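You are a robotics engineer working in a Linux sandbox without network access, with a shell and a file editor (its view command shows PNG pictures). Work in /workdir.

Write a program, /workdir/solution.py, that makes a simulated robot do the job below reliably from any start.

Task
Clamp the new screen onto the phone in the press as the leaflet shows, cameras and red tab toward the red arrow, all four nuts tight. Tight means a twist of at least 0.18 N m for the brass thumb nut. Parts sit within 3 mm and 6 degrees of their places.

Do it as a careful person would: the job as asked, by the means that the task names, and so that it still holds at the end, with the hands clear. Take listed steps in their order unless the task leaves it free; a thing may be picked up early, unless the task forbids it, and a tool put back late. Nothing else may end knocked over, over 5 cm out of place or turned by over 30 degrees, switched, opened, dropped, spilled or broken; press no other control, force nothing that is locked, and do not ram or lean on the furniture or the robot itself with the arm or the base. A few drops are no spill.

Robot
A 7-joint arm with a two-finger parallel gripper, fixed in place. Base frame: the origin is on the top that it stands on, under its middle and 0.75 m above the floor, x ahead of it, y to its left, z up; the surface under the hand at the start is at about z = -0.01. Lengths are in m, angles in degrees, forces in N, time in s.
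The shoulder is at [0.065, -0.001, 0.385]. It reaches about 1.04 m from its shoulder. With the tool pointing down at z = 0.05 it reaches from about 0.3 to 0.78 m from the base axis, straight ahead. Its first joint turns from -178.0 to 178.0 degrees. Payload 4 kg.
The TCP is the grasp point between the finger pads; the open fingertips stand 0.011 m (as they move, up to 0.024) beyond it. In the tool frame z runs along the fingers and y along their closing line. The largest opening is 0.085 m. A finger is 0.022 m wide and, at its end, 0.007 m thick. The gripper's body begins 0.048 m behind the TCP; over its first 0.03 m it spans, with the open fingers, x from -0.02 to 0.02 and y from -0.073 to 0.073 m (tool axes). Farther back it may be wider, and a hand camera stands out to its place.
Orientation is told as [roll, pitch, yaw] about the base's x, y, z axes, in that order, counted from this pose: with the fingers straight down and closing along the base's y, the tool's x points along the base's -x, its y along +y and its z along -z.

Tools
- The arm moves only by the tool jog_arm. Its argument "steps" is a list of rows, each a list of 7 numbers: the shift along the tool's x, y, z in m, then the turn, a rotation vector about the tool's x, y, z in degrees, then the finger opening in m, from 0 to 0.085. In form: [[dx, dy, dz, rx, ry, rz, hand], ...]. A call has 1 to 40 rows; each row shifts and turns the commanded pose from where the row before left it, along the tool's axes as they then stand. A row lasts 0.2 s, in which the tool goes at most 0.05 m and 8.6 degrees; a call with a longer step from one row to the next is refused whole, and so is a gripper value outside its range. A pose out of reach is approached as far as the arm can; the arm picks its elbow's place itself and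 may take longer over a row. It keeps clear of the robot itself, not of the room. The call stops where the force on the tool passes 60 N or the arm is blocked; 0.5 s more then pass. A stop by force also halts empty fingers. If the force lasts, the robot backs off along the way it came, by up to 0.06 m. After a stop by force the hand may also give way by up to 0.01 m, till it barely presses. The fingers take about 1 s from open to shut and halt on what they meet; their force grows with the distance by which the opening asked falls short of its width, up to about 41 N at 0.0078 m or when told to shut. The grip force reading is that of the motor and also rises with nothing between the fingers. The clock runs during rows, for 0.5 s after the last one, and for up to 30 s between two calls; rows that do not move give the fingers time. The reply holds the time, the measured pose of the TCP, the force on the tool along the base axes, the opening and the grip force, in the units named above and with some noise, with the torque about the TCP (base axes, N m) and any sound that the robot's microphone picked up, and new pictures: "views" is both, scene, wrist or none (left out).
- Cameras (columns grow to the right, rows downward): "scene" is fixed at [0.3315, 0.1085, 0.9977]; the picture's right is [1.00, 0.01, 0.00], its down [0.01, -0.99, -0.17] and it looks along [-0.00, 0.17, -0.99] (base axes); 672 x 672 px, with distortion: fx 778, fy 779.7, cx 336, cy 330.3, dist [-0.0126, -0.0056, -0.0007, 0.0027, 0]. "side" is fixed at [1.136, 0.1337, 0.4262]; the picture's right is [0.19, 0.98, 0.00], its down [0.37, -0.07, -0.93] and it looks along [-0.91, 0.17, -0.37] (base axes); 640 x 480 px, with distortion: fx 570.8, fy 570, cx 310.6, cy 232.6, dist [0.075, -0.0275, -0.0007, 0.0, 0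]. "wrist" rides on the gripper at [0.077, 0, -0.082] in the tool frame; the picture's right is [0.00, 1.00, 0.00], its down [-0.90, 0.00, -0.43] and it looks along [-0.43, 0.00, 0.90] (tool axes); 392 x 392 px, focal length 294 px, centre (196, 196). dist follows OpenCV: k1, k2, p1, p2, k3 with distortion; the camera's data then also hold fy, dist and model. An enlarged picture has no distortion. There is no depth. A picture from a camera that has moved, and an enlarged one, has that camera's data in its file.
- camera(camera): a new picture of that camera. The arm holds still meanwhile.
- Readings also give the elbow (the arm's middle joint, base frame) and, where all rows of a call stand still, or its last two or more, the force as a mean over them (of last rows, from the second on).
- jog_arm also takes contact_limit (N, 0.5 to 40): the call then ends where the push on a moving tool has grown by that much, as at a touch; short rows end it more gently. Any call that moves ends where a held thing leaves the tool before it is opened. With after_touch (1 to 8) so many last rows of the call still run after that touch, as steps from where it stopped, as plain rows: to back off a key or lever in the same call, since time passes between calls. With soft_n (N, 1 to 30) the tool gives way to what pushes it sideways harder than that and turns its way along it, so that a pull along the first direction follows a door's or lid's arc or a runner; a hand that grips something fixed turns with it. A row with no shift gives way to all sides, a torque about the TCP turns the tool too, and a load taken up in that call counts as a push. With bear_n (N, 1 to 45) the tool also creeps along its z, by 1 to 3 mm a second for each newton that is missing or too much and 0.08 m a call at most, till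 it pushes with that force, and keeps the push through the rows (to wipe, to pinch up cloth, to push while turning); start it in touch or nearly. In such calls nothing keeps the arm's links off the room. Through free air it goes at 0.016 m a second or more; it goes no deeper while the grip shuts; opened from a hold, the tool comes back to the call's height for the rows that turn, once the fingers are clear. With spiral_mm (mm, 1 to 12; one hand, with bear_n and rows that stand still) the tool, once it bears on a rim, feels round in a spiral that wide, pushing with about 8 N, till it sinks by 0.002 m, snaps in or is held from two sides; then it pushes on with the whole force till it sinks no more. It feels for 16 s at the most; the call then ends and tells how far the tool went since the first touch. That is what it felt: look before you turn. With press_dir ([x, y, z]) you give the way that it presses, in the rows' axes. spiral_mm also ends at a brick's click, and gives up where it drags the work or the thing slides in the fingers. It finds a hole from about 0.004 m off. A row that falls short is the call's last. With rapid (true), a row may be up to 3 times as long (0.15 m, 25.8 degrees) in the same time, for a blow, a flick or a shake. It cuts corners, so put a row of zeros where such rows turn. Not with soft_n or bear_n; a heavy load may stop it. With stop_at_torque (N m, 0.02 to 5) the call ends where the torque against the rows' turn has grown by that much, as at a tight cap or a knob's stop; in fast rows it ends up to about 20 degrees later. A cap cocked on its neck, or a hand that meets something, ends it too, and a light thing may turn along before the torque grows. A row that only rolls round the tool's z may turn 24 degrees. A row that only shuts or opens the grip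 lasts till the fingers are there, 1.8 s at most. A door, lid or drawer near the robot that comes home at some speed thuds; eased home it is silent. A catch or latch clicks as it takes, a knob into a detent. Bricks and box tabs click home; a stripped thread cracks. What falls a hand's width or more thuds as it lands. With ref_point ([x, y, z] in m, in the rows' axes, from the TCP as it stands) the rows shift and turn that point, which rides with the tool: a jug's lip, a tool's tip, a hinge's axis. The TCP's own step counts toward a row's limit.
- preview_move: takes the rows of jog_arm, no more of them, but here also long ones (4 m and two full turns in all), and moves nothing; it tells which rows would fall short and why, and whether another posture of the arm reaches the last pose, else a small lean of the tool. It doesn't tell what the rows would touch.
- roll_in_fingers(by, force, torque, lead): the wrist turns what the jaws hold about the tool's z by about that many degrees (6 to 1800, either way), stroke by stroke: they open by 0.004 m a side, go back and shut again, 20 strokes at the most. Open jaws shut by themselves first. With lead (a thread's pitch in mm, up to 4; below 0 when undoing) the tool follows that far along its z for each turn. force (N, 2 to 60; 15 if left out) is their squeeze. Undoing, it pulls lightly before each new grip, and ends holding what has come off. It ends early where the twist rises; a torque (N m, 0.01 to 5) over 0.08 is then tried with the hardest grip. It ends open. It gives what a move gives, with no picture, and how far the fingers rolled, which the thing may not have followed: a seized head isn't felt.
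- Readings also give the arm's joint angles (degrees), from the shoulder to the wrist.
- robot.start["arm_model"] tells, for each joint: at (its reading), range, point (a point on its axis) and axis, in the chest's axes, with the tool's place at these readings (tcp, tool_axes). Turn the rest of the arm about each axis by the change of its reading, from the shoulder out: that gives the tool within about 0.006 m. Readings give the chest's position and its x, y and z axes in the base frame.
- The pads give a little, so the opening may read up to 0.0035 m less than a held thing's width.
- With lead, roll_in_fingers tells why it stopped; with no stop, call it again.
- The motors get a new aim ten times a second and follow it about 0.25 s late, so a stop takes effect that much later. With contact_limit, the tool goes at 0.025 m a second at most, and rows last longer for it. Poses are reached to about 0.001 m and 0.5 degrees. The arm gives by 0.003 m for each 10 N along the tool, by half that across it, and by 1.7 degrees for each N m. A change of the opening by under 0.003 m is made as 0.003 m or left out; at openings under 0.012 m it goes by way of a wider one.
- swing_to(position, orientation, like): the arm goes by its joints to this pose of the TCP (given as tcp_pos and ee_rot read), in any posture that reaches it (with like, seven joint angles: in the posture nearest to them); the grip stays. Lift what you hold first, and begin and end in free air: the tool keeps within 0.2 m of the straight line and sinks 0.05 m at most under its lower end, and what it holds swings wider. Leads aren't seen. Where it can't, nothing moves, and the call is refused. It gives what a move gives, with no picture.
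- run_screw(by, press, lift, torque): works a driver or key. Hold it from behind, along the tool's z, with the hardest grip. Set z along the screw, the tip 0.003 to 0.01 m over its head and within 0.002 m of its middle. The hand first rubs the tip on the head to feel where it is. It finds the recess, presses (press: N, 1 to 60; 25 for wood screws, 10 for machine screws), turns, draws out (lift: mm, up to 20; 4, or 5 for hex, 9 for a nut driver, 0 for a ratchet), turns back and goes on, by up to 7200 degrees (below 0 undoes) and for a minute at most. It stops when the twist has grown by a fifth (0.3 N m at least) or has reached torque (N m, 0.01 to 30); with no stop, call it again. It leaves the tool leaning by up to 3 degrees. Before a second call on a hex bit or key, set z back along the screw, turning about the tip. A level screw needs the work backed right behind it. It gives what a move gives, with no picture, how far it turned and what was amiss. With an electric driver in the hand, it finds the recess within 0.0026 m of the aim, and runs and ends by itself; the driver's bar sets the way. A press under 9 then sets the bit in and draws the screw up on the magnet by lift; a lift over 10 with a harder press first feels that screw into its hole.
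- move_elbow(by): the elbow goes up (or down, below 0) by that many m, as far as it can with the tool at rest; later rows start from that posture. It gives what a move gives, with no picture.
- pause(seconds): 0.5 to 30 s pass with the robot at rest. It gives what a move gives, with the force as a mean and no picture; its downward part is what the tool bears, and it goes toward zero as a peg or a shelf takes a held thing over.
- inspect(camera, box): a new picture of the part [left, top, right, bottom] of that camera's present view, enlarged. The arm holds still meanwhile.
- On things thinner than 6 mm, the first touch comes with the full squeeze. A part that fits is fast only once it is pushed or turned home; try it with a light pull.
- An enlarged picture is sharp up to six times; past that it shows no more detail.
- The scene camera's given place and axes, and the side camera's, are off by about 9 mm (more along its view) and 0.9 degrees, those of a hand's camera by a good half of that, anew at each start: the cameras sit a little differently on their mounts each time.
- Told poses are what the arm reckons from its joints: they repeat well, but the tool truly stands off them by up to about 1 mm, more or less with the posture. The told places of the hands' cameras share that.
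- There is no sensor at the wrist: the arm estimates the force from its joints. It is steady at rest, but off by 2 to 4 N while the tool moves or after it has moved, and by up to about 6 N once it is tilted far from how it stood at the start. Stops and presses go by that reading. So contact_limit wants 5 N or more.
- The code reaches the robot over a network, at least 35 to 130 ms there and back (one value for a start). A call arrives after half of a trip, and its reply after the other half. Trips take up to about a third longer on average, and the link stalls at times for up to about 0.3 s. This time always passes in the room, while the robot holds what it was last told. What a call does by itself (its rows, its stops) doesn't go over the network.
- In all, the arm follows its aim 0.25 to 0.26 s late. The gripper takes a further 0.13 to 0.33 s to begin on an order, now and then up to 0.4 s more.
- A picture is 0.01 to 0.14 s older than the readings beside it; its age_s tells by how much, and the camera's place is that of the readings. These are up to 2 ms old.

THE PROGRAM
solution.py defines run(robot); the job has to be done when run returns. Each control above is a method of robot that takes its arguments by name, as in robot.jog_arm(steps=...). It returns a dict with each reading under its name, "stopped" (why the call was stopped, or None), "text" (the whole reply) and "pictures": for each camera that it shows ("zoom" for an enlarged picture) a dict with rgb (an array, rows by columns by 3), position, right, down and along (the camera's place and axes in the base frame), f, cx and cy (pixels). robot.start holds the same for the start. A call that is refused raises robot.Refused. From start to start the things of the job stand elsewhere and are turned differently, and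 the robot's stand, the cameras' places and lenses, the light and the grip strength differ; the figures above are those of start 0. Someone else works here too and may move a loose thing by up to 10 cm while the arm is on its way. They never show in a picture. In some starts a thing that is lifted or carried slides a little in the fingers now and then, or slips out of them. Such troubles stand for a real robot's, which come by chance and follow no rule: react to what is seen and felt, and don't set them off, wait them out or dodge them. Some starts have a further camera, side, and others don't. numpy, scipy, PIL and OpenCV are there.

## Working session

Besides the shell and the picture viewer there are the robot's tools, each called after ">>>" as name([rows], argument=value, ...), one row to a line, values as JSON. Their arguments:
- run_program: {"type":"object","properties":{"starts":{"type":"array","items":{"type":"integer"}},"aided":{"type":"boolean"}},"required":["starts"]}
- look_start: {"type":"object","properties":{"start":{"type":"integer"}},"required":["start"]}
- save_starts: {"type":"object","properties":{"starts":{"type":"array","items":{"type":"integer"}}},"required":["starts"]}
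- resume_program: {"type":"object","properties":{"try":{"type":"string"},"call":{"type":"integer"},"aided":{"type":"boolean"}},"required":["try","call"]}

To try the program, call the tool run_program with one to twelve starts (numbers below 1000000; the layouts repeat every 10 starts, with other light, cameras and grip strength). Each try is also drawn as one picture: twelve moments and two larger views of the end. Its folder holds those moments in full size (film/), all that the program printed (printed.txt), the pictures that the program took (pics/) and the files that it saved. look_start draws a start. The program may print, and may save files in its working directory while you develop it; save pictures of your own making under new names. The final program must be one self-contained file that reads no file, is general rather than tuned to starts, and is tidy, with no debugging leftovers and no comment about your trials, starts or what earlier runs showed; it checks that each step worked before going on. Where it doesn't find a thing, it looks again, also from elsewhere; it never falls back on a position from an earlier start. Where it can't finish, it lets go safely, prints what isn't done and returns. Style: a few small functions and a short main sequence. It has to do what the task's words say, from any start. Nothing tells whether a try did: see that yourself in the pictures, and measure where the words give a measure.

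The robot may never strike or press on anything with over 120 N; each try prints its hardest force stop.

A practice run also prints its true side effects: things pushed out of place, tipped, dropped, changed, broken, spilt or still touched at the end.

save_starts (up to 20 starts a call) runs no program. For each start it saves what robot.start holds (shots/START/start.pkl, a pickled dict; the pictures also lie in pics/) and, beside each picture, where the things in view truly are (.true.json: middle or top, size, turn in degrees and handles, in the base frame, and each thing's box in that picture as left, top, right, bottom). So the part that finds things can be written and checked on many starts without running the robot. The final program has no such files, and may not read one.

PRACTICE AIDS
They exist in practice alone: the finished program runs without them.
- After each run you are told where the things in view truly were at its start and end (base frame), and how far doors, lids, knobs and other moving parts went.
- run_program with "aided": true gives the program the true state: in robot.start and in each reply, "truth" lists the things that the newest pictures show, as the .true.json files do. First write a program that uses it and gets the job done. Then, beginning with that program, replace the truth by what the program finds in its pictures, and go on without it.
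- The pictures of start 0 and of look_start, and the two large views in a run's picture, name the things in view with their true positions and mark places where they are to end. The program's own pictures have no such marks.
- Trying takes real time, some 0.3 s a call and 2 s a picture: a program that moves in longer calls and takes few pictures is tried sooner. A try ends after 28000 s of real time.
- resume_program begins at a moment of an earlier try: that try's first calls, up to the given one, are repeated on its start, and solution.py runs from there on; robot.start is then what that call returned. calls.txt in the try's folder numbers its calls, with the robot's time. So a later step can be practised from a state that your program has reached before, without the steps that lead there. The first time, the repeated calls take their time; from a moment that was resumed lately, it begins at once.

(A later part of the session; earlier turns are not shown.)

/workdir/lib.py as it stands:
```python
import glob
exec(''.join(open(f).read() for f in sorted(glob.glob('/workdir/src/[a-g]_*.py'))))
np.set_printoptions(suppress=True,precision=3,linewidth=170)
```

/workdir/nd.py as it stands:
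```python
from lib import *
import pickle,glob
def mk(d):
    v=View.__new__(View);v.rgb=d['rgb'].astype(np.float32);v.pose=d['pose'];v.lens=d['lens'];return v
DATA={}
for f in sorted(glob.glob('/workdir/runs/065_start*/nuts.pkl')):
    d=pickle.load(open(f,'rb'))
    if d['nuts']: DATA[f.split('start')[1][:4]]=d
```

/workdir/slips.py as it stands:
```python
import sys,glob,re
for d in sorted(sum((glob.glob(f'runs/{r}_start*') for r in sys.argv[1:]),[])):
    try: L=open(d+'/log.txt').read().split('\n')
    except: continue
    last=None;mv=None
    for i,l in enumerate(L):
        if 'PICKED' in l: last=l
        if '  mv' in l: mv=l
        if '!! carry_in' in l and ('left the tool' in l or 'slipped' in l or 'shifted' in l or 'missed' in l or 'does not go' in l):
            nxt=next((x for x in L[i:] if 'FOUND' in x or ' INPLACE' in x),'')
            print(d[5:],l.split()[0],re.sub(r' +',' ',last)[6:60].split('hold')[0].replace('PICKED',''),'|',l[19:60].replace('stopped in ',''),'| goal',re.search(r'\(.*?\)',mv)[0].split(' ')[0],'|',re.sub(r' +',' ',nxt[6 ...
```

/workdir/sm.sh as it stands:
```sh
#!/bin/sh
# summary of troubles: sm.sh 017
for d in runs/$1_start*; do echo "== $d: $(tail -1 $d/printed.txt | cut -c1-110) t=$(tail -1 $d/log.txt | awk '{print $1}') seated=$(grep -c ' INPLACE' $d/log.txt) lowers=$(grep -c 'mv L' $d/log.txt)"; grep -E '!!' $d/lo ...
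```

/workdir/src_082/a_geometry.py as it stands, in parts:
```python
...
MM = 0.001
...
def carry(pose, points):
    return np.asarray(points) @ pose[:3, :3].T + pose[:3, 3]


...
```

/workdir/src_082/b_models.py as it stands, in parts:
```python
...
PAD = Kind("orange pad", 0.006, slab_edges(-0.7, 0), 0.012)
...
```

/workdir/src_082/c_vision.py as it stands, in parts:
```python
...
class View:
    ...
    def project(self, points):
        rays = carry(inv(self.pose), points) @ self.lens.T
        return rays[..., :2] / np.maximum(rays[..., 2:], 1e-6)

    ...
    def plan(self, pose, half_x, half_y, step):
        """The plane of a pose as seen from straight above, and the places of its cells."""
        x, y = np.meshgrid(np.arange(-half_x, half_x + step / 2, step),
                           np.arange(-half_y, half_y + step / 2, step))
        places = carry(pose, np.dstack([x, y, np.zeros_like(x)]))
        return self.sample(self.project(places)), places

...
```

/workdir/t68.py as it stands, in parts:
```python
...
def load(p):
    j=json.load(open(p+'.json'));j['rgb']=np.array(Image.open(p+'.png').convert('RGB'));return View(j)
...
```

>>> run_program(starts=[111,112,113,114,115,116,117,118,119,120,121,125])

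```text
start 111: the program ran to its end; ended at 1849 s after 496 calls; force stops 0; side effects: none; picture: runs/082_start111/film.png
truly, at the start (base frame, m): black rubber cushion middle [0.317, -0.09, 0.013], turned -39.0 degrees; screenless phone middle [0.259, -0.161, 0.014], turned -39.0 degrees; new screen middle [0.203, -0.229, 0.012], turned -39.0 degrees; orange silicone pad middle [0.48, -0.536, 0.013], turned -40.0 degrees; pressure plate middle [0.537, -0.469, 0.015], turned -40.0 degrees; red clamp bar middle [0.588, -0.408, 0.015], turned -40.0 degrees; red clamp bar middle [0.623, -0.366, 0.015], turned -40.0 degrees; brass thumb nut middle [0.33, -0.383, 0.008], turned 164.0 degrees; brass thumb nut middle [0.262, -0.35, 0.008], turned 159.0 degrees; brass thumb nut middle [0.462, -0.157, 0.008], turned 95.0 degrees; brass thumb nut middle [0.544, -0.242, 0.008], turned 113.0 degrees; grey phone mat middle [0.26, -0.16, 0.005], turned -39.0 degrees; screen press leaflet middle [0.607, -0.099, 0.133], turned -41.0 degrees; grey press parts mat middle [0.547, -0.457, 0.005], turned -40.0 degrees
truly, at the end (base frame, m): black rubber cushion middle [0.421, -0.28, 0.018], turned -45.0 degrees; screenless phone middle [0.421, -0.28, 0.024], turned -45.0 degrees; new screen middle [0.421, -0.279, 0.028], turned -45.0 degrees; orange silicone pad middle [0.42, -0.28, 0.033], turned -45.0 degrees; pressure plate middle [0.421, -0.28, 0.041], turned -45.0 degrees; red clamp bar middle [0.447, -0.306, 0.051], turned 45.0 degrees; red clamp bar middle [0.394, -0.253, 0.051], turned 45.0 degrees; brass thumb nut middle [0.36, -0.286, 0.064], turned -33.0 degrees; brass thumb nut middle [0.414, -0.34, 0.064], turned -13.0 degrees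; brass thumb nut middle [0.428, -0.219, 0.064], turned -50.0 degrees; brass thumb nut middle [0.481, -0.272, 0.064], turned 12.0 degrees; screen press leaflet middle [0.607, -0.099, 0.133], turned -41.0 degrees; grey press parts mat middle [0.547, -0.457, 0.005], turned -40.0 degrees; grey phone mat middle [0.26, -0.16, 0.005], turned -39.0 degrees; return label middle [0.766, -0.506, 0.053], turned -45.0 degrees; wall charger middle [0.699, -0.569, 0.011], turned -45.0 degrees
truly, parts that move: teal mailer left inner wall turns from 90 (shut) to 0 (open) degrees: 0 at the start, 0 to 0 on the way, 0 at the end
The screen is clamped and all four nuts are tight.

start 112: the program ran to its end; ended at 1390 s after 411 calls; force stops 0; side effects: none; picture: runs/082_start112/film.png
truly, at the start (base frame, m): black rubber cushion middle [0.158, 0.39, 0.003], turned 1.0 degrees; screenless phone middle [0.159, 0.298, 0.004], turned 1.0 degrees; new screen middle [0.161, 0.21, 0.002], turned 1.0 degrees; orange silicone pad middle [0.582, 0.208, 0.003], turned 9.0 degrees; pressure plate middle [0.568, 0.295, 0.005], turned 9.0 degrees; red clamp bar middle [0.556, 0.374, 0.005], turned 9.0 degrees; red clamp bar middle [0.548, 0.427, 0.005], turned 9.0 degrees; brass thumb nut middle [0.172, 0.506, -0.002], turned 42.0 degrees; brass thumb nut middle [0.304, 0.225, -0.002], turned -69.0 degrees; brass thumb nut middle [0.436, 0.253, -0.002], turned 76.0 degrees; brass thumb nut middle [0.356, 0.205, -0.002], turned -60.0 degrees; screen press leaflet middle [0.433, 0.589, 0.123], turned 0.0 degrees; grey press parts mat middle [0.566, 0.311, -0.005], turned 9.0 degrees; grey phone mat middle [0.159, 0.3, -0.005], turned 1.0 degrees; return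 label middle [0.75, 0.434, 0.043], turned 0.0 degrees
truly, at the end (base frame, m): black rubber cushion middle [0.345, 0.35, 0.008], turned 0.0 degrees; screenless phone middle [0.345, 0.35, 0.014], turned 0.0 degrees; new screen middle [0.345, 0.35, 0.018], turned 0.0 degrees; orange silicone pad middle [0.345, 0.35, 0.023], turned 0.0 degrees; pressure plate middle [0.345, 0.35, 0.031], turned 0.0 degrees; red clamp bar middle [0.382, 0.351, 0.041], turned 90.0 degrees; red clamp bar middle [0.307, 0.35, 0.041], turned 90.0 degrees; brass thumb nut middle [0.383, 0.302, 0.054], turned -138.0 degrees; brass thumb nut middle [0.383, 0.398, 0.054], turned -171.0 degrees; brass thumb nut middle [0.307, 0.398, 0.054], turned 21.0 degrees; brass thumb nut middle [0.307, 0.302, 0.054], turned -117.0 degrees; screen press leaflet middle [0.433, 0.589, 0.123], turned 0.0 degrees; grey phone mat middle [0.159, 0.3, -0.005], turned 1.0 degrees; grey press parts mat middle [0.566, 0.311, -0.005], turned 9.0 degrees; return label middle [0.75, 0.434, 0.043], turned 0.0 degrees; wall charger middle [0.747, 0.342, 0.001], turned 0.0 degrees
truly, parts that move: teal mailer left inner wall turns from 90 (shut) to 0 (open) degrees: 0 at the start, 0 to 0 on the way, 0 at the end
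The screen is clamped and all four nuts are tight.

start 113: the program ran to its end; ended at 1415 s after 425 calls; force stops 0; side effects: none; picture: runs/082_start113/film.png
truly, at the start (base frame, m): black rubber cushion middle [0.301, -0.111, 0.013], turned -40.0 degrees; screenless phone middle [0.242, -0.181, 0.014], turned -40.0 degrees; new screen middle [0.185, -0.248, 0.012], turned -40.0 degrees; orange silicone pad middle [0.473, -0.494, 0.013], turned -48.0 degrees; pressure plate middle [0.538, -0.434, 0.015], turned -48.0 degrees; red clamp bar middle [0.597, -0.38, 0.015], turned -48.0 degrees; red clamp bar middle [0.637, -0.344, 0.015], turned -48.0 degrees; brass thumb nut middle [0.286, -0.311, 0.008], turned 119.0 degrees; brass thumb nut middle [0.534, -0.219, 0.008], turned -75.0 degrees; brass thumb nut middle [0.354, -0.374, 0.008], turned 108.0 degrees; brass thumb nut middle [0.267, -0.382, 0.008], turned -99.0 degrees; screen press leaflet middle [0.578, -0.066, 0.133], turned -43.0 degrees; grey press parts mat middle [0.549, -0.424, 0.005], turned -48.0 degrees; grey phone mat middle [0.243, -0.179, 0.005], turned -40.0 degrees
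truly, at the end (base frame, m): black rubber cushion middle [0.421, -0.279, 0.018], turned -45.0 degrees; screenless phone middle [0.421, -0.28, 0.024], turned -45.0 degrees; new screen middle [0.421, -0.28, 0.028], turned -45.0 degrees; orange silicone pad middle [0.421, -0.279, 0.033], turned -45.0 degrees; pressure plate middle [0.421, -0.279, 0.041], turned -45.0 degrees; red clamp bar middle [0.448, -0.306, 0.051], turned 45.0 degrees; red clamp bar middle [0.394, -0.253, 0.051], turned 45.0 degrees; brass thumb nut middle [0.36, -0.286, 0.064], turned -89.0 degrees; brass thumb nut middle [0.481, -0.272, 0.064], turned -169.0 degrees; brass thumb nut middle [0.428, -0.219, 0.064], turned -29.0 degrees; brass thumb nut middle [0.414, -0.34, 0.064], turned 83.0 degrees; grey press parts mat middle [0.549, -0.424, 0.005], turned -48.0 degrees; screen press leaflet middle [0.578, -0.066, 0.133], turned -43.0 degrees; grey phone mat middle [0.243, -0.179, 0.005], turned -40.0 degrees; return label middle [0.766, -0.506, 0.053], turned -45.0 degrees; wall charger middle [0.699, -0.569, 0.011], turned -45.0 degrees
The screen is clamped and all four nuts are tight.

start 114: the program ran to its end; ended at 1418 s after 393 calls; force stops 0; side effects: none; picture: runs/082_start114/film.png
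truly, at the start (base frame, m): black rubber cushion middle [0.158, 0.389, 0.003], turned 2.0 degrees; screenless phone middle [0.161, 0.297, 0.004], turned 2.0 degrees; new screen middle [0.165, 0.209, 0.002], turned 2.0 degrees; orange silicone pad middle [0.536, 0.217, 0.003], turned -17.0 degrees; pressure plate middle [0.562, 0.301, 0.005], turned -17.0 degrees; red clamp bar middle [0.585, 0.378, 0.005], turned -17.0 degrees; red clamp bar middle [0.6, 0.429, 0.005], turned -17.0 degrees; brass thumb nut middle [0.391, 0.193, -0.002], turned 78.0 degrees; brass thumb nut middle [0.382, 0.474, -0.002], turned -124.0 degrees; brass thumb nut middle [0.222, 0.475, -0.002], turned -60.0 degrees; brass thumb nut middle [0.285, 0.174, -0.002], turned -36.0 degrees; sleeved phone middle [0.748, 0.228, -0.001], turned 90.0 degrees; grey press parts mat middle [0.566, 0.316, -0.005], turned -17.0 degrees
truly, at the end (base frame, m): black rubber cushion middle [0.345, 0.35, 0.008], turned -1.0 degrees; screenless phone middle [0.344, 0.35, 0.014], turned 0.0 degrees; new screen middle [0.345, 0.35, 0.019], turned 0.0 degrees; orange silicone pad middle [0.345, 0.35, 0.023], turned 0.0 degrees; pressure plate middle [0.345, 0.35, 0.031], turned 0.0 degrees; red clamp bar middle [0.383, 0.351, 0.041], turned 90.0 degrees; red clamp bar middle [0.307, 0.35, 0.041], turned 90.0 degrees; brass thumb nut middle [0.383, 0.302, 0.054], turned -101.0 degrees; brass thumb nut middle [0.383, 0.398, 0.054], turned -57.0 degrees; brass thumb nut middle [0.307, 0.398, 0.054], turned -99.0 degrees; brass thumb nut middle [0.307, 0.302, 0.054], turned 132.0 degrees; screen press leaflet middle [0.386, 0.62, 0.123], turned -2.0 degrees; grey phone mat middle [0.161, 0.299, -0.005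], turned 2.0 degrees; grey press parts mat middle [0.566, 0.316, -0.005], turned -17.0 degrees; return label middle [0.75, 0.434, 0.043], turned 0.0 degrees; wall charger middle [0.747, 0.342, 0.001], turned 0.0 degrees
The screen is clamped and all four nuts are tight.

start 115: the program ran to its end; ended at 1413 s after 397 calls; force stops 0; side effects: none; picture: runs/082_start115/film.png
truly, at the start (base frame, m): black rubber cushion middle [0.307, -0.118, 0.013], turned -43.0 degrees; screenless phone middle [0.244, -0.185, 0.014], turned -43.0 degrees; new screen middle [0.183, -0.249, 0.012], turned -43.0 degrees; orange silicone pad middle [0.479, -0.504, 0.013], turned -38.0 degrees; pressure plate middle [0.532, -0.434, 0.015], turned -38.0 degrees; red clamp bar middle [0.581, -0.371, 0.015], turned -38.0 degrees; red clamp bar middle [0.614, -0.328, 0.015], turned -38.0 degrees; brass thumb nut middle [0.414, -0.107, 0.008], turned -4.0 degrees; brass thumb nut middle [0.313, -0.364, 0.008], turned -16.0 degrees; brass thumb nut middle [0.364, -0.423, 0.008], turned -12.0 degrees; brass thumb nut middle [0.234, -0.363, 0.008], turned 137.0 degrees; screen press leaflet middle [0.623, -0.11, 0.133], turned -45.0 degrees; grey press parts mat middle [0.542, -0.422, 0.005], turned -38.0 degrees; grey phone mat middle [0.245, -0.183, 0.005], turned -43.0 degrees
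truly, at the end (base frame, m): black rubber cushion middle [0.421, -0.279, 0.018], turned -45.0 degrees; screenless phone middle [0.421, -0.279, 0.023], turned -45.0 degrees; new screen middle [0.421, -0.279, 0.028], turned -45.0 degrees; orange silicone pad middle [0.421, -0.28, 0.033], turned -45.0 degrees; pressure plate middle [0.421, -0.28, 0.041], turned -45.0 degrees; red clamp bar middle [0.447, -0.307, 0.051], turned 44.0 degrees; red clamp bar middle [0.393, -0.252, 0.051], turned 45.0 degrees; brass thumb nut middle [0.414, -0.34, 0.064], turned 175.0 degrees; brass thumb nut middle [0.481, -0.272, 0.064], turned -124.0 degrees; brass thumb nut middle [0.428, -0.219, 0.064], turned 156.0 degrees; brass thumb nut middle [0.36, -0.286, 0.064], turned -54.0 degrees; grey press parts mat middle [0.542, -0.422, 0.005], turned -38.0 degrees; screen press leaflet middle [0.623, -0.11, 0.133], turned -45.0 degrees; grey phone mat middle [0.245, -0.183, 0.005], turned -43.0 degrees; return label middle [0.766, -0.506, 0.053], turned -45.0 degrees; wall charger middle [0.699, -0.569, 0.011], turned -45.0 degrees
The screen is clamped and all four nuts are tight.

start 116: the program ran to its end; ended at 1383 s after 387 calls; force stops 0; side effects: none; picture: runs/082_start116/film.png
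truly, at the start (base frame, m): black rubber cushion middle [0.12, 0.431, 0.003], turned 9.0 degrees; screenless phone middle [0.134, 0.34, 0.004], turned 9.0 degrees; new screen middle [0.147, 0.253, 0.002], turned 9.0 degrees; orange silicone pad middle [0.566, 0.229, 0.003], turned 8.0 degrees; pressure plate middle [0.554, 0.317, 0.005], turned 8.0 degrees; red clamp bar middle [0.543, 0.396, 0.005], turned 8.0 degrees; red clamp bar middle [0.535, 0.449, 0.005], turned 8.0 degrees; brass thumb nut middle [0.301, 0.151, -0.002], turned 125.0 degrees; brass thumb nut middle [0.411, 0.457, -0.002], turned -74.0 degrees; brass thumb nut middle [0.326, 0.222, -0.002], turned -63.0 degrees; brass thumb nut middle [0.419, 0.199, -0.002], turned 46.0 degrees; screen press leaflet middle [0.332, 0.615, 0.123], turned -2.0 degrees; grey press parts mat middle [0.552, 0.332, -0.005], turned 8.0 degrees; grey phone mat middle [0.133, 0.342, -0.005], turned 9.0 degrees
truly, at the end (base frame, m): black rubber cushion middle [0.345, 0.35, 0.008], turned 0.0 degrees; screenless phone middle [0.345, 0.35, 0.014], turned 0.0 degrees; new screen middle [0.345, 0.35, 0.018], turned 0.0 degrees; orange silicone pad middle [0.345, 0.35, 0.023], turned 0.0 degrees; pressure plate middle [0.345, 0.35, 0.031], turned 0.0 degrees; red clamp bar middle [0.383, 0.351, 0.041], turned 90.0 degrees; red clamp bar middle [0.307, 0.35, 0.041], turned 90.0 degrees; brass thumb nut middle [0.383, 0.302, 0.054], turned -50.0 degrees; brass thumb nut middle [0.383, 0.398, 0.054], turned -70.0 degrees; brass thumb nut middle [0.307, 0.398, 0.054], turned -104.0 degrees; brass thumb nut middle [0.307, 0.302, 0.054], turned -149.0 degrees; screen press leaflet middle [0.332, 0.615, 0.123], turned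 -2.0 degrees; grey press parts mat middle [0.552, 0.332, -0.005], turned 8.0 degrees; grey phone mat middle [0.133, 0.342, -0.005], turned 9.0 degrees; return label middle [0.75, 0.434, 0.043], turned 0.0 degrees; wall charger middle [0.747, 0.342, 0.001], turned 0.0 degrees
The screen is clamped and all four nuts are tight.

start 117: the program ran to its end; ended at 1436 s after 448 calls; force stops 0; side effects: none; picture: runs/082_start117/film.png
truly, at the start (base frame, m): black rubber cushion middle [0.151, 0.435, 0.003], turned -19.0 degrees; screenless phone middle [0.122, 0.348, 0.004], turned -19.0 degrees; new screen middle [0.094, 0.264, 0.002], turned -19.0 degrees; orange silicone pad middle [0.533, 0.204, 0.003], turned -5.0 degrees; pressure plate middle [0.541, 0.292, 0.005], turned -5.0 degrees; red clamp bar middle [0.548, 0.372, 0.005], turned -5.0 degrees; red clamp bar middle [0.553, 0.425, 0.005], turned -5.0 degrees; brass thumb nut middle [0.406, 0.22, -0.002], turned -87.0 degrees; brass thumb nut middle [0.288, 0.234, -0.002], turned 153.0 degrees; brass thumb nut middle [0.412, 0.151, -0.002], turned -64.0 degrees; brass thumb nut middle [0.349, 0.148, -0.002], turned 5.0 degrees; screen press leaflet middle [0.347, 0.619, 0.123], turned -1.0 degrees; grey phone mat middle [0.122, 0.35, -0.005], turned -19.0 degrees; grey press parts mat middle [0.542, 0.308, -0.005], turned -5.0 degrees
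truly, at the end (base frame, m): black rubber cushion middle [0.345, 0.35, 0.008], turned 0.0 degrees; screenless phone middle [0.345, 0.35, 0.014], turned 0.0 degrees; new screen middle [0.345, 0.35, 0.018], turned 0.0 degrees; orange silicone pad middle [0.345, 0.35, 0.023], turned 0.0 degrees; pressure plate middle [0.345, 0.35, 0.031], turned 0.0 degrees; red clamp bar middle [0.383, 0.351, 0.041], turned 90.0 degrees; red clamp bar middle [0.307, 0.35, 0.041], turned 90.0 degrees; brass thumb nut middle [0.307, 0.302, 0.054], turned 176.0 degrees; brass thumb nut middle [0.307, 0.398, 0.054], turned 101.0 degrees; brass thumb nut middle [0.383, 0.398, 0.054], turned -174.0 degrees; brass thumb nut middle [0.383, 0.302, 0.054], turned -165.0 degrees; grey press parts mat middle [0.542, 0.308, -0.005], turned -5.0 degrees; screen press leaflet middle [0.347, 0.619, 0.123], turned -1.0 degrees; grey phone mat middle [0.122, 0.35, -0.005], turned -19.0 degrees; return label middle [0.75, 0.434, 0.043], turned 0.0 degrees; wall charger middle [0.747, 0.342, 0.001], turned 0.0 degrees
truly, parts that move: teal mailer left inner wall turns from 90 (shut) to 0 (open) degrees: 0 at the start, 0 to 0 on the way, 0 at the end
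The screen is clamped and all four nuts are tight.

start 118: the program ran to its end; ended at 1623 s after 463 calls; force stops 0; side effects: none; picture: runs/082_start118/film.png
truly, at the start (base frame, m): black rubber cushion middle [0.277, -0.107, 0.013], turned -48.0 degrees; screenless phone middle [0.209, -0.169, 0.014], turned -48.0 degrees; new screen middle [0.144, -0.228, 0.012], turned -48.0 degrees; orange silicone pad middle [0.464, -0.519, 0.013], turned -41.0 degrees; pressure plate middle [0.523, -0.453, 0.015], turned -41.0 degrees; red clamp bar middle [0.576, -0.393, 0.015], turned -41.0 degrees; red clamp bar middle [0.611, -0.353, 0.015], turned -41.0 degrees; brass thumb nut middle [0.281, -0.308, 0.008], turned -128.0 degrees; brass thumb nut middle [0.423, -0.121, 0.008], turned 112.0 degrees; brass thumb nut middle [0.484, -0.203, 0.008], turned 64.0 degrees; brass thumb nut middle [0.34, -0.383, 0.008], turned -3.0 degrees; screen press leaflet middle [0.578, -0.062, 0.133], turned -46.0 degrees
truly, at the end (base frame, m): black rubber cushion middle [0.421, -0.279, 0.018], turned -45.0 degrees; screenless phone middle [0.421, -0.279, 0.024], turned -45.0 degrees; new screen middle [0.421, -0.279, 0.028], turned -45.0 degrees; orange silicone pad middle [0.42, -0.279, 0.033], turned -45.0 degrees; pressure plate middle [0.421, -0.28, 0.041], turned -45.0 degrees; red clamp bar middle [0.447, -0.305, 0.051], turned 45.0 degrees; red clamp bar middle [0.394, -0.252, 0.051], turned 45.0 degrees; brass thumb nut middle [0.36, -0.286, 0.064], turned 58.0 degrees; brass thumb nut middle [0.414, -0.34, 0.064], turned -42.0 degrees; brass thumb nut middle [0.481, -0.272, 0.064], turned -48.0 degrees; brass thumb nut middle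 [0.428, -0.219, 0.064], turned -180.0 degrees; grey press parts mat middle [0.533, -0.441, 0.005], turned -41.0 degrees; screen press leaflet middle [0.578, -0.062, 0.133], turned -46.0 degrees; grey phone mat middle [0.211, -0.167, 0.005], turned -48.0 degrees; return label middle [0.766, -0.506, 0.053], turned -45.0 degrees; wall charger middle [0.699, -0.569, 0.011], turned -45.0 degrees
truly, parts that move: teal mailer left inner wall turns from 90 (shut) to 0 (open) degrees: 0 at the start, 0 to 0 on the way, 0 at the end
The screen is clamped and all four nuts are tight.

start 119: the program ran to its end; ended at 1408 s after 393 calls; force stops 0; side effects: none; picture: runs/082_start119/film.png
truly, at the start (base frame, m): black rubber cushion middle [0.319, -0.068, 0.013], turned -32.0 degrees; screenless phone middle [0.27, -0.146, 0.014], turned -32.0 degrees; new screen middle [0.224, -0.221, 0.012], turned -32.0 degrees; orange silicone pad middle [0.439, -0.5, 0.013], turned -60.0 degrees; pressure plate middle [0.515, -0.457, 0.015], turned -60.0 degrees; red clamp bar middle [0.584, -0.417, 0.015], turned -60.0 degrees; red clamp bar middle [0.631, -0.39, 0.015], turned -60.0 degrees; brass thumb nut middle [0.473, -0.183, 0.008], turned 97.0 degrees; brass thumb nut middle [0.305, -0.314, 0.008], turned 154.0 degrees; brass thumb nut middle [0.354, -0.34, 0.008], turned 27.0 degrees; brass thumb nut middle [0.33, -0.411, 0.008], turned -62.0 degrees; grey phone mat middle [0.271, -0.144, 0.005], turned -32.0 degrees; grey press parts mat middle [0.529, -0.449, 0.005], turned -60.0 degrees
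truly, at the end (base frame, m): black rubber cushion middle [0.421, -0.279, 0.018], turned -45.0 degrees; screenless phone middle [0.421, -0.279, 0.024], turned -45.0 degrees; new screen middle [0.421, -0.279, 0.028], turned -45.0 degrees; orange silicone pad middle [0.421, -0.279, 0.033], turned -45.0 degrees; pressure plate middle [0.421, -0.28, 0.041], turned -45.0 degrees; red clamp bar middle [0.447, -0.307, 0.051], turned 44.0 degrees; red clamp bar middle [0.395, -0.253, 0.051], turned 45.0 degrees; brass thumb nut middle [0.36, -0.286, 0.064], turned -134.0 degrees; brass thumb nut middle [0.414, -0.34, 0.064], turned -72.0 degrees; brass thumb nut middle [0.428, -0.219, 0.064], turned -95.0 degrees; brass thumb nut middle [0.482, -0.272, 0.064], turned -158.0 degrees; screen press leaflet middle [0.642, -0.131, 0.133], turned -47.0 degrees; grey press parts mat middle [0.529, -0.449, 0.005], turned -60.0 degrees; grey phone mat middle [0.271, -0.144, 0.005], turned -32.0 degrees; return label middle [0.767, -0.506, 0.053], turned -45.0 degrees; wall charger middle [0.699, -0.569, 0.011], turned -45.0 degrees
The screen is clamped and all four nuts are tight.

start 120: the program ran to its end; ended at 1425 s after 425 calls; force stops 0; side effects: none; picture: runs/082_start120/film.png
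truly, at the start (base frame, m): black rubber cushion middle [0.134, 0.414, 0.003], turned -1.0 degrees; screenless phone middle [0.132, 0.322, 0.004], turned -1.0 degrees; new screen middle [0.13, 0.234, 0.002], turned -1.0 degrees; orange silicone pad middle [0.58, 0.198, 0.003], turned 9.0 degrees; pressure plate middle [0.566, 0.285, 0.005], turned 9.0 degrees; red clamp bar middle [0.553, 0.364, 0.005], turned 9.0 degrees; red clamp bar middle [0.545, 0.418, 0.005], turned 9.0 degrees; brass thumb nut middle [0.263, 0.461, -0.002], turned 42.0 degrees; brass thumb nut middle [0.419, 0.463, -0.002], turned -123.0 degrees; brass thumb nut middle [0.359, 0.181, -0.002], turned -174.0 degrees; brass thumb nut middle [0.318, 0.24, -0.002], turned -26.0 degrees; grey phone mat middle [0.132, 0.324, -0.005], turned -1.0 degrees; screen press leaflet middle [0.327, 0.619, 0.123], turned 2.0 degrees
truly, at the end (base frame, m): black rubber cushion middle [0.345, 0.35, 0.008], turned 0.0 degrees; screenless phone middle [0.345, 0.35, 0.013], turned 0.0 degrees; new screen middle [0.345, 0.35, 0.018], turned 0.0 degrees; orange silicone pad middle [0.345, 0.35, 0.023], turned 0.0 degrees; pressure plate middle [0.344, 0.351, 0.031], turned 0.0 degrees; red clamp bar middle [0.383, 0.351, 0.041], turned 90.0 degrees; red clamp bar middle [0.307, 0.35, 0.041], turned 90.0 degrees; brass thumb nut middle [0.383, 0.302, 0.054], turned -135.0 degrees; brass thumb nut middle [0.383, 0.398, 0.054], turned -136.0 degrees; brass thumb nut middle [0.307, 0.302, 0.054], turned 87.0 degrees; brass thumb nut middle [0.307, 0.398, 0.054], turned -176.0 degrees; screen press leaflet middle [0.327, 0.619, 0.123], turned 2.0 degrees; grey press parts mat middle [0.563, 0.301, -0.005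], turned 9.0 degrees; grey phone mat middle [0.132, 0.324, -0.005], turned -1.0 degrees; return label middle [0.75, 0.434, 0.043], turned 0.0 degrees; wall charger middle [0.747, 0.342, 0.001], turned 0.0 degrees
truly, parts that move: teal mailer left inner wall turns from 90 (shut) to 0 (open) degrees: 0 at the start, 0 to 0 on the way, 0 at the end
The screen is clamped and all four nuts are tight.

start 121: the program ran to its end; ended at 1426 s after 394 calls; force stops 0; side effects: none; picture: runs/082_start121/film.png
truly, at the start (base frame, m): black rubber cushion middle [0.317, -0.09, 0.013], turned -39.0 degrees; screenless phone middle [0.259, -0.161, 0.014], turned -39.0 degrees; new screen middle [0.203, -0.229, 0.012], turned -39.0 degrees; orange silicone pad middle [0.48, -0.536, 0.013], turned -40.0 degrees; pressure plate middle [0.537, -0.469, 0.015], turned -40.0 degrees; red clamp bar middle [0.588, -0.408, 0.015], turned -40.0 degrees; red clamp bar middle [0.623, -0.366, 0.015], turned -40.0 degrees; brass thumb nut middle [0.33, -0.382, 0.008], turned 164.0 degrees; brass thumb nut middle [0.262, -0.35, 0.008], turned 159.0 degrees; brass thumb nut middle [0.462, -0.156, 0.008], turned 95.0 degrees; brass thumb nut middle [0.544, -0.241, 0.008], turned 113.0 degrees; screen press leaflet middle [0.607, -0.099, 0.133], turned -41.0 degrees
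truly, at the end (base frame, m): black rubber cushion middle [0.421, -0.279, 0.018], turned -45.0 degrees; screenless phone middle [0.421, -0.279, 0.024], turned -45.0 degrees; new screen middle [0.421, -0.279, 0.028], turned -45.0 degrees; orange silicone pad middle [0.421, -0.28, 0.033], turned -45.0 degrees; pressure plate middle [0.421, -0.28, 0.041], turned -45.0 degrees; red clamp bar middle [0.448, -0.307, 0.051], turned -135.0 degrees; red clamp bar middle [0.393, -0.253, 0.051], turned 46.0 degrees; brass thumb nut middle [0.36, -0.286, 0.064], turned -26.0 degrees; brass thumb nut middle [0.414, -0.34, 0.064], turned -10.0 degrees; brass thumb nut middle [0.428, -0.218, 0.064], turned -44.0 degrees; brass thumb nut middle [0.482, -0.272, 0.064], turned 11.0 degrees; screen press leaflet middle [0.607, -0.099, 0.133], turned -41.0 degrees; grey press parts mat middle [0.547, -0.457, 0.005], turned -40.0 degrees; grey phone mat middle [0.26, -0.16, 0.005], turned -39.0 degrees; return label middle [0.767, -0.506, 0.053], turned -45.0 degrees; wall charger middle [0.699, -0.569, 0.011], turned -45.0 degrees
truly, parts that move: teal mailer left inner wall turns from 90 (shut) to 0 (open) degrees: 0 at the start, 0 to 0 on the way, 0 at the end
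The screen is clamped and all four nuts are tight.

start 125: the program ran to its end; ended at 1412 s after 428 calls; force stops 0; side effects: none; picture: runs/082_start125/film.png
truly, at the start (base frame, m): black rubber cushion middle [0.307, -0.118, 0.013], turned -43.0 degrees; screenless phone middle [0.244, -0.185, 0.014], turned -43.0 degrees; new screen middle [0.183, -0.249, 0.012], turned -43.0 degrees; orange silicone pad middle [0.479, -0.504, 0.013], turned -38.0 degrees; pressure plate middle [0.532, -0.434, 0.015], turned -38.0 degrees; red clamp bar middle [0.581, -0.371, 0.015], turned -38.0 degrees; red clamp bar middle [0.614, -0.328, 0.015], turned -38.0 degrees; brass thumb nut middle [0.414, -0.107, 0.008], turned -4.0 degrees; brass thumb nut middle [0.313, -0.364, 0.008], turned -16.0 degrees; brass thumb nut middle [0.364, -0.423, 0.008], turned -12.0 degrees; brass thumb nut middle [0.234, -0.363, 0.008], turned 137.0 degrees; grey press parts mat middle [0.542, -0.422, 0.005], turned -38.0 degrees; grey phone mat middle [0.245, -0.183, 0.005], turned -43.0 degrees; screen press leaflet middle [0.623, -0.11, 0.133], turned -45.0 degrees
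truly, at the end (base frame, m): black rubber cushion middle [0.421, -0.279, 0.018], turned -45.0 degrees; screenless phone middle [0.421, -0.279, 0.024], turned -45.0 degrees; new screen middle [0.421, -0.279, 0.028], turned -45.0 degrees; orange silicone pad middle [0.421, -0.28, 0.033], turned -45.0 degrees; pressure plate middle [0.421, -0.28, 0.041], turned -45.0 degrees; red clamp bar middle [0.449, -0.306, 0.051], turned 45.0 degrees; red clamp bar middle [0.394, -0.252, 0.051], turned 46.0 degrees; brass thumb nut middle [0.414, -0.34, 0.064], turned -176.0 degrees; brass thumb nut middle [0.482, -0.272, 0.064], turned -124.0 degrees; brass thumb nut middle [0.428, -0.218, 0.064], turned -171.0 degrees; brass thumb nut middle [0.36, -0.286, 0.064], turned -55.0 degrees; grey press parts mat middle [0.542, -0.422, 0.005], turned -38.0 degrees; screen press leaflet middle [0.623, -0.11, 0.133], turned -45.0 degrees; grey phone mat middle [0.245, -0.183, 0.005], turned -43.0 degrees; return label middle [0.767, -0.506, 0.053], turned -45.0 degrees; wall charger middle [0.699, -0.569, 0.011], turned -45.0 degrees
The screen is clamped and all four nuts are tight.
```

```bash
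cd /workdir && ./sm.sh 082 10 | grep -vE 'ASIDE|by its middle'; python3 slips.py 082 | cut -c1-200
```

```text
== runs/082_start111: The screen is clamped and all four nuts are tight. t=1848.9 seated=15 lowers=63
 96.3 !! the black cushion has shifted in the fingers
== runs/082_start112: The screen is clamped and all four nuts are tight. t=1389.6 seated=15 lowers=47
 618.0 !! the thumb nut is not where it was seen
== runs/082_start113: The screen is clamped and all four nuts are tight. t=1414.9 seated=15 lowers=49
 87.0 !! stopped in row 3: the held thing left the tool; the commanded pose is now the measured one
 471.8 !! stopped in row 1: the held thing left the tool; the commanded pose is now the measured one
== runs/082_start114: The screen is clamped and all four nuts are tight. t=1417.5 seated=15 lowers=47
== runs/082_start115: The screen is clamped and all four nuts are tight. t=1412.3 seated=15 lowers=47
== runs/082_start116: The screen is clamped and all four nuts are tight. t=1382.5 seated=15 lowers=47
== runs/082_start117: The screen is clamped and all four nuts are tight. t=1435.0 seated=15 lowers=50
== runs/082_start118: The screen is clamped and all four nuts are tight. t=1622.1 seated=15 lowers=48
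 162.7 !! the orange pad is not where it was seen
 247.2 !! the orange pad is not where it was seen
== runs/082_start119: The screen is clamped and all four nuts are tight. t=1407.3 seated=15 lowers=47
== runs/082_start120: The screen is clamped and all four nuts are tight. t=1425.0 seated=15 lowers=49
== runs/082_start121: The screen is clamped and all four nuts are tight. t=1426.0 seated=15 lowers=47
== runs/082_start125: The screen is clamped and all four nuts are tight. t=1411.6 seated=15 lowers=50
 255.7 !! NOT IN PLACE clamp bar [-0.3 -0.6 2.7] [ 6.5 7.6 -0.4]
082_start111 96.3  black cushion (317.9,-89.3,15.6 y-39.30 t0.30)  | the black cushion has shifted in the fing | goal (317.0,-89.7,34.0 |  FOUND black cushion (314.8,-87.5,15.6 y-39.56 t0.00)
082_start113 87.0  phone (241.8,-179.8,17.3 y-40.10 t0.10)  | row 3: the held thing left the | goal (241.5,-180.2,70.2 |  FOUND phone (241.8,-179.7,17.0 y-40.14 t0.00)
082_start113 471.8   thumb nut (353.6,-373.2,15.9 y-45.00 t0.20) ho | row 1: the held thing left the | goal (427.8,-217.7,112.8 |  FOUND thumb nut (356.8,-368.2,16.2 y-45.05 t0.00) (285.8,-3
```

```bash
cd /workdir && grep -E 'TURNED|roll' runs/082_start111/log.txt | cut -c1-170 | tail -42; echo; awk '$1>140 && $1<350' runs/082_start118/log.txt | grep -E 'FOUND|!!|PICKED|fit' | cut -c1-150 | tail -32
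```

```text
1060.2   roll (413.8,-340.4,84.3 y133.70 t0.00) 520.0 4 0.0376 None
1061.3 TURNED [ 38.  -48.   62.5]  2160 False
1121.7   roll (481.7,-272.9,83.8 y-104.90 t0.50) 457.0 5 0.0368 the twist at the wrist rose to the torque asked for
1122.8 TURNED [38. 48. 57.] [0. 0. 700 True
1177.5   roll (428.2,-218.3,83.6 y-151.90 t0.14) 519.0 5 0.0376 the twist at the wrist rose to the torque asked for
1178.6 TURNED [-38.  48.  57.] [0. 700 True
1219.1   roll (360.0,-286.7,85.4 y-80.60 t0.14) 211.0 4 0.0376 the twist at the wrist rose to the torque asked for
1220.3 TURNED [-38. -48.  57.] [0. 700 True
1243.1   roll (413.5,-340.4,85.1 y-134.70 t0.14) 131.0 3 0.0368 the twist at the wrist rose to the torque asked for
1244.3 TURNED [ 38. -48.  57.] [0. 700 True
1285.2   roll (481.1,-272.3,85.4 y-167.80 t0.28) 300.0 4 0.0384 None
1286.3 TURNED [38. 48. 57.] [0. 0. 300 False
1329.2   roll (427.5,-218.9,84.9 y-164.10 t0.28) 300.0 4 0.0396 None
1330.3 TURNED [-38.  48.  57.] [0. 300 False
1374.2   roll (359.9,-286.3,85.3 y-131.70 t0.36) 300.0 5 0.0384 None
1375.3 TURNED [-38. -48.  57.] [0. 300 False
1397.3   roll (413.8,-339.8,85.3 y-117.90 t0.14) 61.0 3 0.0376 the twist at the wrist rose to the torque asked for
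1398.5 TURNED [ 38. -48.  57.] [0. 300 True
1437.9   roll (480.6,-272.3,85.2 y-167.90 t0.41) 300.0 4 0.038 None
1439.0 TURNED [38. 48. 57.] [0. 0. 300 False
1493.8   roll (428.0,-218.4,84.5 y-165.20 t0.22) 300.0 7 0.0392 None
1494.9 TURNED [-38.  48.  57.] [0. 300 False
1533.5   roll (360.0,-286.7,85.8 y-103.20 t0.22) 220.0 4 0.0376 the twist at the wrist rose to the torque asked for
1534.7 TURNED [-38. -48.  57.] [0. 300 True
1556.1   roll (414.2,-340.3,84.6 y-33.60 t0.20) 45.0 2 0.0396 the twist at the wrist rose to the torque asked for
1557.2 TURNED [ 38. -48.  57.] [0. 300 True
1595.6   roll (481.1,-272.2,85.4 y-166.70 t0.32) 300.0 5 0.038 None
1596.9 TURNED [38. 48. 57.] [0. 0. 300 False
1645.6   roll (428.3,-219.4,84.6 y-73.10 t0.22) 202.0 5 0.0396 the twist at the wrist rose to the torque asked for
1646.8 TURNED [-38.  48.  57.] [0. 300 True
1685.5   roll (359.8,-286.4,86.1 y-168.10 t0.42) 300.0 4 0.0384 None
1686.7 TURNED [-38. -48.  57.] [0. 300 False
1710.6   roll (413.8,-340.0,84.7 y-34.10 t0.14) 39.0 2 0.0388 the twist at the wrist rose to the torque asked for
1711.8 TURNED [ 38. -48.  57.] [0. 300 True
1746.4   roll (482.1,-272.9,85.4 y-57.50 t0.22) 190.0 4 0.0384 the twist at the wrist rose to the torque asked for
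1747.5 TURNED [38. 48. 57.] [0. 0. 300 True
1770.7   roll (428.3,-217.9,85.1 y-120.00 t0.28) 108.0 3 0.0396 the twist at the wrist rose to the torque asked for
1771.8 TURNED [-38.  48.  57.] [0. 300 True
1819.1   roll (360.1,-285.8,85.5 y-102.30 t0.14) 289.0 5 0.0384 the twist at the wrist rose to the torque asked for
1820.2 TURNED [-38. -48.  57.] [0. 300 True
1844.8   roll (413.8,-339.8,85.1 y-128.60 t0.00) 111.0 3 0.0388 the twist at the wrist rose to the torque asked for
1846.0 TURNED [ 38. -48.  57.] [0. 300 True

 284.5   fit 167 (144.1,-122.5,45.7 y45.63 t6.64) d [ -1.2   5.8 -11. ] [-0.9  6.6 -2.3] share 0.71
 284.5   fit 171 (150.7,-123.9,56.8 y44.62 t4.47) d [1.4 1.6 0.1] [-0.5  4.4  2.6] share 0.73
 284.5   fit 179 (150.7,-123.8,56.7 y44.68 t4.63) d [-1.5  0.2  0.1] [ 0.1 -8.4 -3.3] share 0.73
 284.5   fit 184 (104.6,-146.4,25.9 y47.22 t10.57) d [-0.5  1.1 -1.5] [-4.3 -3.5 -3.9] share 0.70
 284.5   fit 191 (144.1,-122.5,45.7 y45.61 t6.56) d [ 1.  -1.3  2. ] [-1.   6.5  0.6] share 0.71
 284.5   fit 197 (135.3,-121.8,35.3 y42.72 t4.04) d [ 1.3 -0.4  4.6] [ 4.   0.8 -2.3] share 0.73
 284.5   fit 200 (130.4,-124.8,35.8 y37.48 t14.77) d [-1.1  0.6 -3.2] [ 9.6  2.5 -7.7] share 0.71
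 284.5   fit 201 (130.4,-124.9,35.8 y37.41 t14.88) d [ 1.4  2.  -0.5] [10.9  3.  -1.9] share 0.72
 284.5   fit 204 (135.3,-121.8,35.5 y42.68 t4.13) d [ 1.8 -0.3  4.7] [4.  0.8 0.6] share 0.73
 284.5   fit 208 (150.7,-123.9,56.7 y44.68 t4.58) d [-0.2  0.9  1.3] [ 0.5 -8.4 -6.3] share 0.73
 284.5   fit 214 (174.9,-97.2,53.7 y39.97 t10.08) d [-1.8  3.  -8.6] [ 8.1  7.3 -2.6] share 0.70
 284.5   fit 222 (135.1,-122.4,35.4 y42.69 t0.00) d [-0.6 -0.3  0.2] [ 0.  0. -0.] share 0.49
 284.5   fit 223 (139.9,-121.6,40.0 y45.39 t6.28) d [ 3.4 -2.6  5. ] [-6.   5.1  2.6] share 0.68
 284.5   fit 224 (175.5,-96.2,51.1 y42.49 t0.00) d [-0.8  0.6  0.5] [ 0.   0.  -1.1] share 0.55
 284.5   fit 225 (179.1,-97.0,54.8 y44.43 t5.91) d [ 1.3 -2.4  4.2] [-4.4  4.   1. ] share 0.66
 284.5   fit 226 (97.9,-155.3,30.0 y45.21 t0.00) d [ 0.6 -0.   0.2] [-0.  0. -2.] share 0.45
 284.5   fit 227 (105.4,-157.4,40.1 y45.98 t7.64) d [ 2.3 -7.9 10.2] [ 3.1 -2.1 -1.3] share 0.66
 325.4   fit 230 (297.0,-234.5,14.9 y44.91 t0.00) d [-0.8  0.1  1. ] [ 0.  -0.  -0.2] share 0.71
 325.4   fit 231 (290.1,-227.3,-2.7 y45.76 t4.87) d [ -0.7  10.1 -16.5] [0.2 4.9 0.7] share 0.75
 325.4   fit 232 (299.5,-236.0,17.5 y44.44 t6.01) d [-1.4 -6.9 12.8] [-5.4  2.7 -0.4] share 0.79
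 325.4   fit 234 (279.9,-215.5,-30.1 y48.22 t11.04) d [  6.4   9.3 -15.4] [ 7.5 -4.9  0.5] share 0.77
 325.4   fit 235 (270.8,-235.2,-16.9 y47.44 t8.12) d [ 3.2  2.9 -7.2] [ 4.  -5.9 -0.4] share 0.74
 325.4   fit 238 (285.2,-241.9,8.2 y44.35 t3.85) d [ 0.4 -1.   3.5] [-3.2  2.2 -0.6] share 0.78
 325.4   fit 241 (291.0,-226.8,-3.4 y45.18 t3.94) d [  3.5   9.1 -14.8] [-0.2 -9.1 -2.9] share 0.82
 325.4   fit 243 (271.3,-231.2,-21.7 y50.14 t12.55) d [ 4.1  5.6 -9.5] [ 6.4 -2.1 -0.7] share 0.72
 325.4   fit 244 (295.1,-246.0,24.4 y44.02 t6.82) d [-1.5 -3.8  6.7] [-6.6  1.6  2.1] share 0.76
 325.4   fit 245 (280.0,-215.6,-29.8 y48.26 t11.06) d [  5.1   8.6 -13.5] [ 8.  -5.  -2.4] share 0.77
 325.4   fit 246 (299.5,-236.0,17.5 y44.43 t5.95) d [-1.4 -7.2 12.7] [-5.4  2.6  2.5] share 0.78
 325.4   fit 250 (272.3,-241.2,-7.8 y46.34 t5.80) d [  4.8   7.6 -11.7] [ 1.6 -7.4 -1.6] share 0.72
 325.4   fit 251 (285.2,-241.8,8.2 y44.32 t3.88) d [ 0.1 -1.9  3.5] [-3.3  2.1  2.4] share 0.78
 325.4   fit 252 (287.6,-225.7,-6.9 y42.38 t0.00) d [-1.6  3.2 -3.5] [-0.   0.  -2.8] share 0.53
 325.4   fit 253 (290.0,-227.5,-1.7 y46.13 t5.74) d [-1.3  0.2  1.6] [2.5 1.5 0.9] share 0.74
```

```bash
cd /workdir && awk '$1>128 && $1<400' runs/082_start118/log.txt | grep -E 'FOUND|!!|PICKED|INPLACE' | cut -c1-150; awk '$1>128 && $1<170' runs/082_start118/log.txt | cut -c1-140 | head -50
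```

```text
 142.4 INPLACE new screen [-0.9  0.2 -0.5] [ 0.  0. -0.]
 151.9 FOUND orange pad (297.8,-236.8,20.1 y45.81 t4.35)
 162.7 !! pick_up the orange pad is not where it was seen
 162.7 !! carry_in the orange pad is not where it was seen
 167.0 !! NOT IN PLACE orange pad False
 205.3 FOUND orange pad (149.4,-125.6,53.9 y44.91 t5.24)
 247.2 !! pick_up the orange pad is not where it was seen
 247.2 !! carry_in the orange pad is not where it was seen
 250.8 !! NOT IN PLACE orange pad False
 391.4 FOUND orange pad (464.5,-518.1,14.5 y-41.37 t0.00)
 129.9    mv   (329.0,-187.2,69.9 y-44.98 t0.00) True [-0.4 -1.1  0.2] [-0.1  0.  -0.2] [-27  43   9 129 -42   9  31] [-1.6  0.5  1.1] 0.058
 131.6    mv   (420.9,-279.1,69.9 y-44.98 t0.00) True [-0.5  0.1 -0.5] [-0.1  0.  -0.2] [-21  50  24 105 -36  31  25] [-0.9  1.2  0.2] 0.058
 131.6   fit 30 (420.5,-278.8,59.4 y-44.70 t0.19) d [0.3 0.  0.2] [ 0.  -0.2  0.1] share 0.83
 131.6   HOLD [ 0. -0. 11.] [ 0.   0.2 -0.1] at (420.5,-278.8,59.4 y-44.70 t0.19)
 134.3    mv   (420.7,-278.9,58.7 y-45.09 t0.16) True [ 0.  -0.2 -0.4] [-0.1  0.2 -0.2] [-22  52  23 105 -37  30  26] [-0.4  1.   1.3] 0.058
 136.8    mv L (420.7,-278.9,39.2 y-45.09 t0.16) False [-0.3  0.5 -3.9] [ 0.2  0.2 -0.2] [-24  53  21 105 -38  28  27] [-0.8  0.8  2.9] 0.05
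 136.8   fit 31 (420.5,-279.2,32.3 y-44.83 t0.28) d [0.4 0.  0.2] [ 0.   0.3 -0. ] share 0.83
 136.8   HOLD [ 0.4 -0.1 10.8] [ 0.  -0.2 -0.1] at (420.5,-279.2,32.3 y-44.83 t0.28)
 136.8 INSERTED new screen
 139.8    grip 0.0681 0.0683 0.0
 141.4    mv   (420.5,-278.9,128.7 y-45.03 t0.13) True [ 0.6 -0.2  0.2] [ 0.1  0.2 -0.1] [-19  44  28 105 -31  38  21] [-0.2  2.6 -1.8] 0.06
 142.4    mv   (420.7,-278.8,128.7 y-44.99 t0.00) True [0.3 0.1 0.8] [ 0.2 -0.  -0.1] [-19  44  28 105 -31  38  21] [-0.4  2.6 -1.5] 0.0683 
 142.4   fit 32 (420.2,-278.1,29.3 y-45.02 t0.00) d [-0.9  0.2 -0.5] [-0.  0. -0.] share 0.98
 142.4 INPLACE new screen [-0.9  0.2 -0.5] [ 0.  0. -0.]
 145.1    mv   (280.6,-167.1,304.7 y-44.98 t0.00) True [-0.7 -0.5  0. ] [ 0.1  0.1 -0.2] [  2   3  41 124  -2  52  -3] [0.  1.1 0.7] 0.0683 
 145.1   fit 35 (88.1,-148.0,12.1 y42.29 t0.00) d [-2.1  2.1 -2.8] [ 0.   0.  -0.3] share 0.52
 145.1   fit 36 (85.2,-146.3,6.2 y44.30 t4.29) d [-3.1  5.4 -8.7] [1.2 4.1 1.7] share 0.68
 151.9    mv   (351.4,-393.4,304.7 y-44.98 t0.00) True [-1.   0.4  0.9] [ 0.1 -0.2  0.4] [-27  33  42  87 -23  68  28] [-1.1  2.4  0.8] 0.06
 151.9   fit 43 (296.6,-235.4,15.1 y44.78 t0.00) d [-1.   0.4  1.7] [-0.  0. -1.] share 0.70
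 151.9   fit 44 (297.8,-236.8,20.1 y45.81 t4.35) d [-1.2 -1.4  6.8] [ 1.9  3.9 -0. ] share 0.76
 151.9 FOUND orange pad (297.8,-236.8,20.1 y45.81 t4.35)
 161.3    mv   (278.1,-257.0,128.7 y-134.19 t25.00) True [0.3 1.  0.3] [0.2 0.1 0.2] [-55  41  20 121 -52  46 -15] [0.4 1.1 2.4] 0.0683 
 162.7    mv   (278.1,-257.0,57.0 y-134.19 t25.00) True [0.2 0.7 0.5] [-0.1 -0.   0.1] [-59  51  14 121 -62  38  -4] [1.  0.7 2.1] 0.0683 
 162.7   fit 45 (299.8,-231.0,14.6 y42.25 t0.00) d [ 5.6  2.6 -0.1] [-0.   0.  -3.6] share 0.67
 162.7   fit 46 (290.9,-239.1,15.8 y43.81 t3.91) d [-6.5  3.3  1.1] [-2.1  3.3 -1.9] share 0.79
 162.7 !! pick_up the orange pad is not where it was seen
 162.7 !! carry_in the orange pad is not where it was seen
 167.0    mv   (277.9,-256.9,128.7 y-134.23 t25.00) True [-0.  -0.7  0. ] [ 0.   0.1 -0. ] [-55  41  20 121 -52  46 -15] [0.2 0.3 0.9] 0.068
 167.0 !! NOT IN PLACE orange pad False
```

```bash
cd /workdir && cat > t70.py <<'E'
from nd import *
from PIL import Image
D=pickle.load(open('runs/082_start118/fits.pkl','rb'))
T=[]
last=[x for x in D if len(x['edges'])==len(PAD.edges) and np.allclose(x['edges'],PAD.edges) and abs(x['fit'][1,3]+.518)<.003][0]
for x in [x for x in D if x['n'] in (44,46,223)]+[last]:
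    v=mk(x);im=x['rgb'].copy()
    for p in v.project(carry(x['fit'],x['edges'][:,:3])): cv2.circle(im,tuple(np.int32(p)),1,(0,0,255),-1)
    T.append(cv2.resize(im,(450,450)))
    face=v.plan(x['fit'],.058,.025,MM)[0];print(x['n'],np.nanmedian(face,axis=(0,1)))
Image.fromarray(np.hstack(T)).save('v/a.png')
E
python3 t70.py
```

```text
44 [188.469 141.062  80.992]
46 [208.969 160.375  97.051]
223 [147.781 108.688  60.764]
254 [192.512 122.383  53.932]
```

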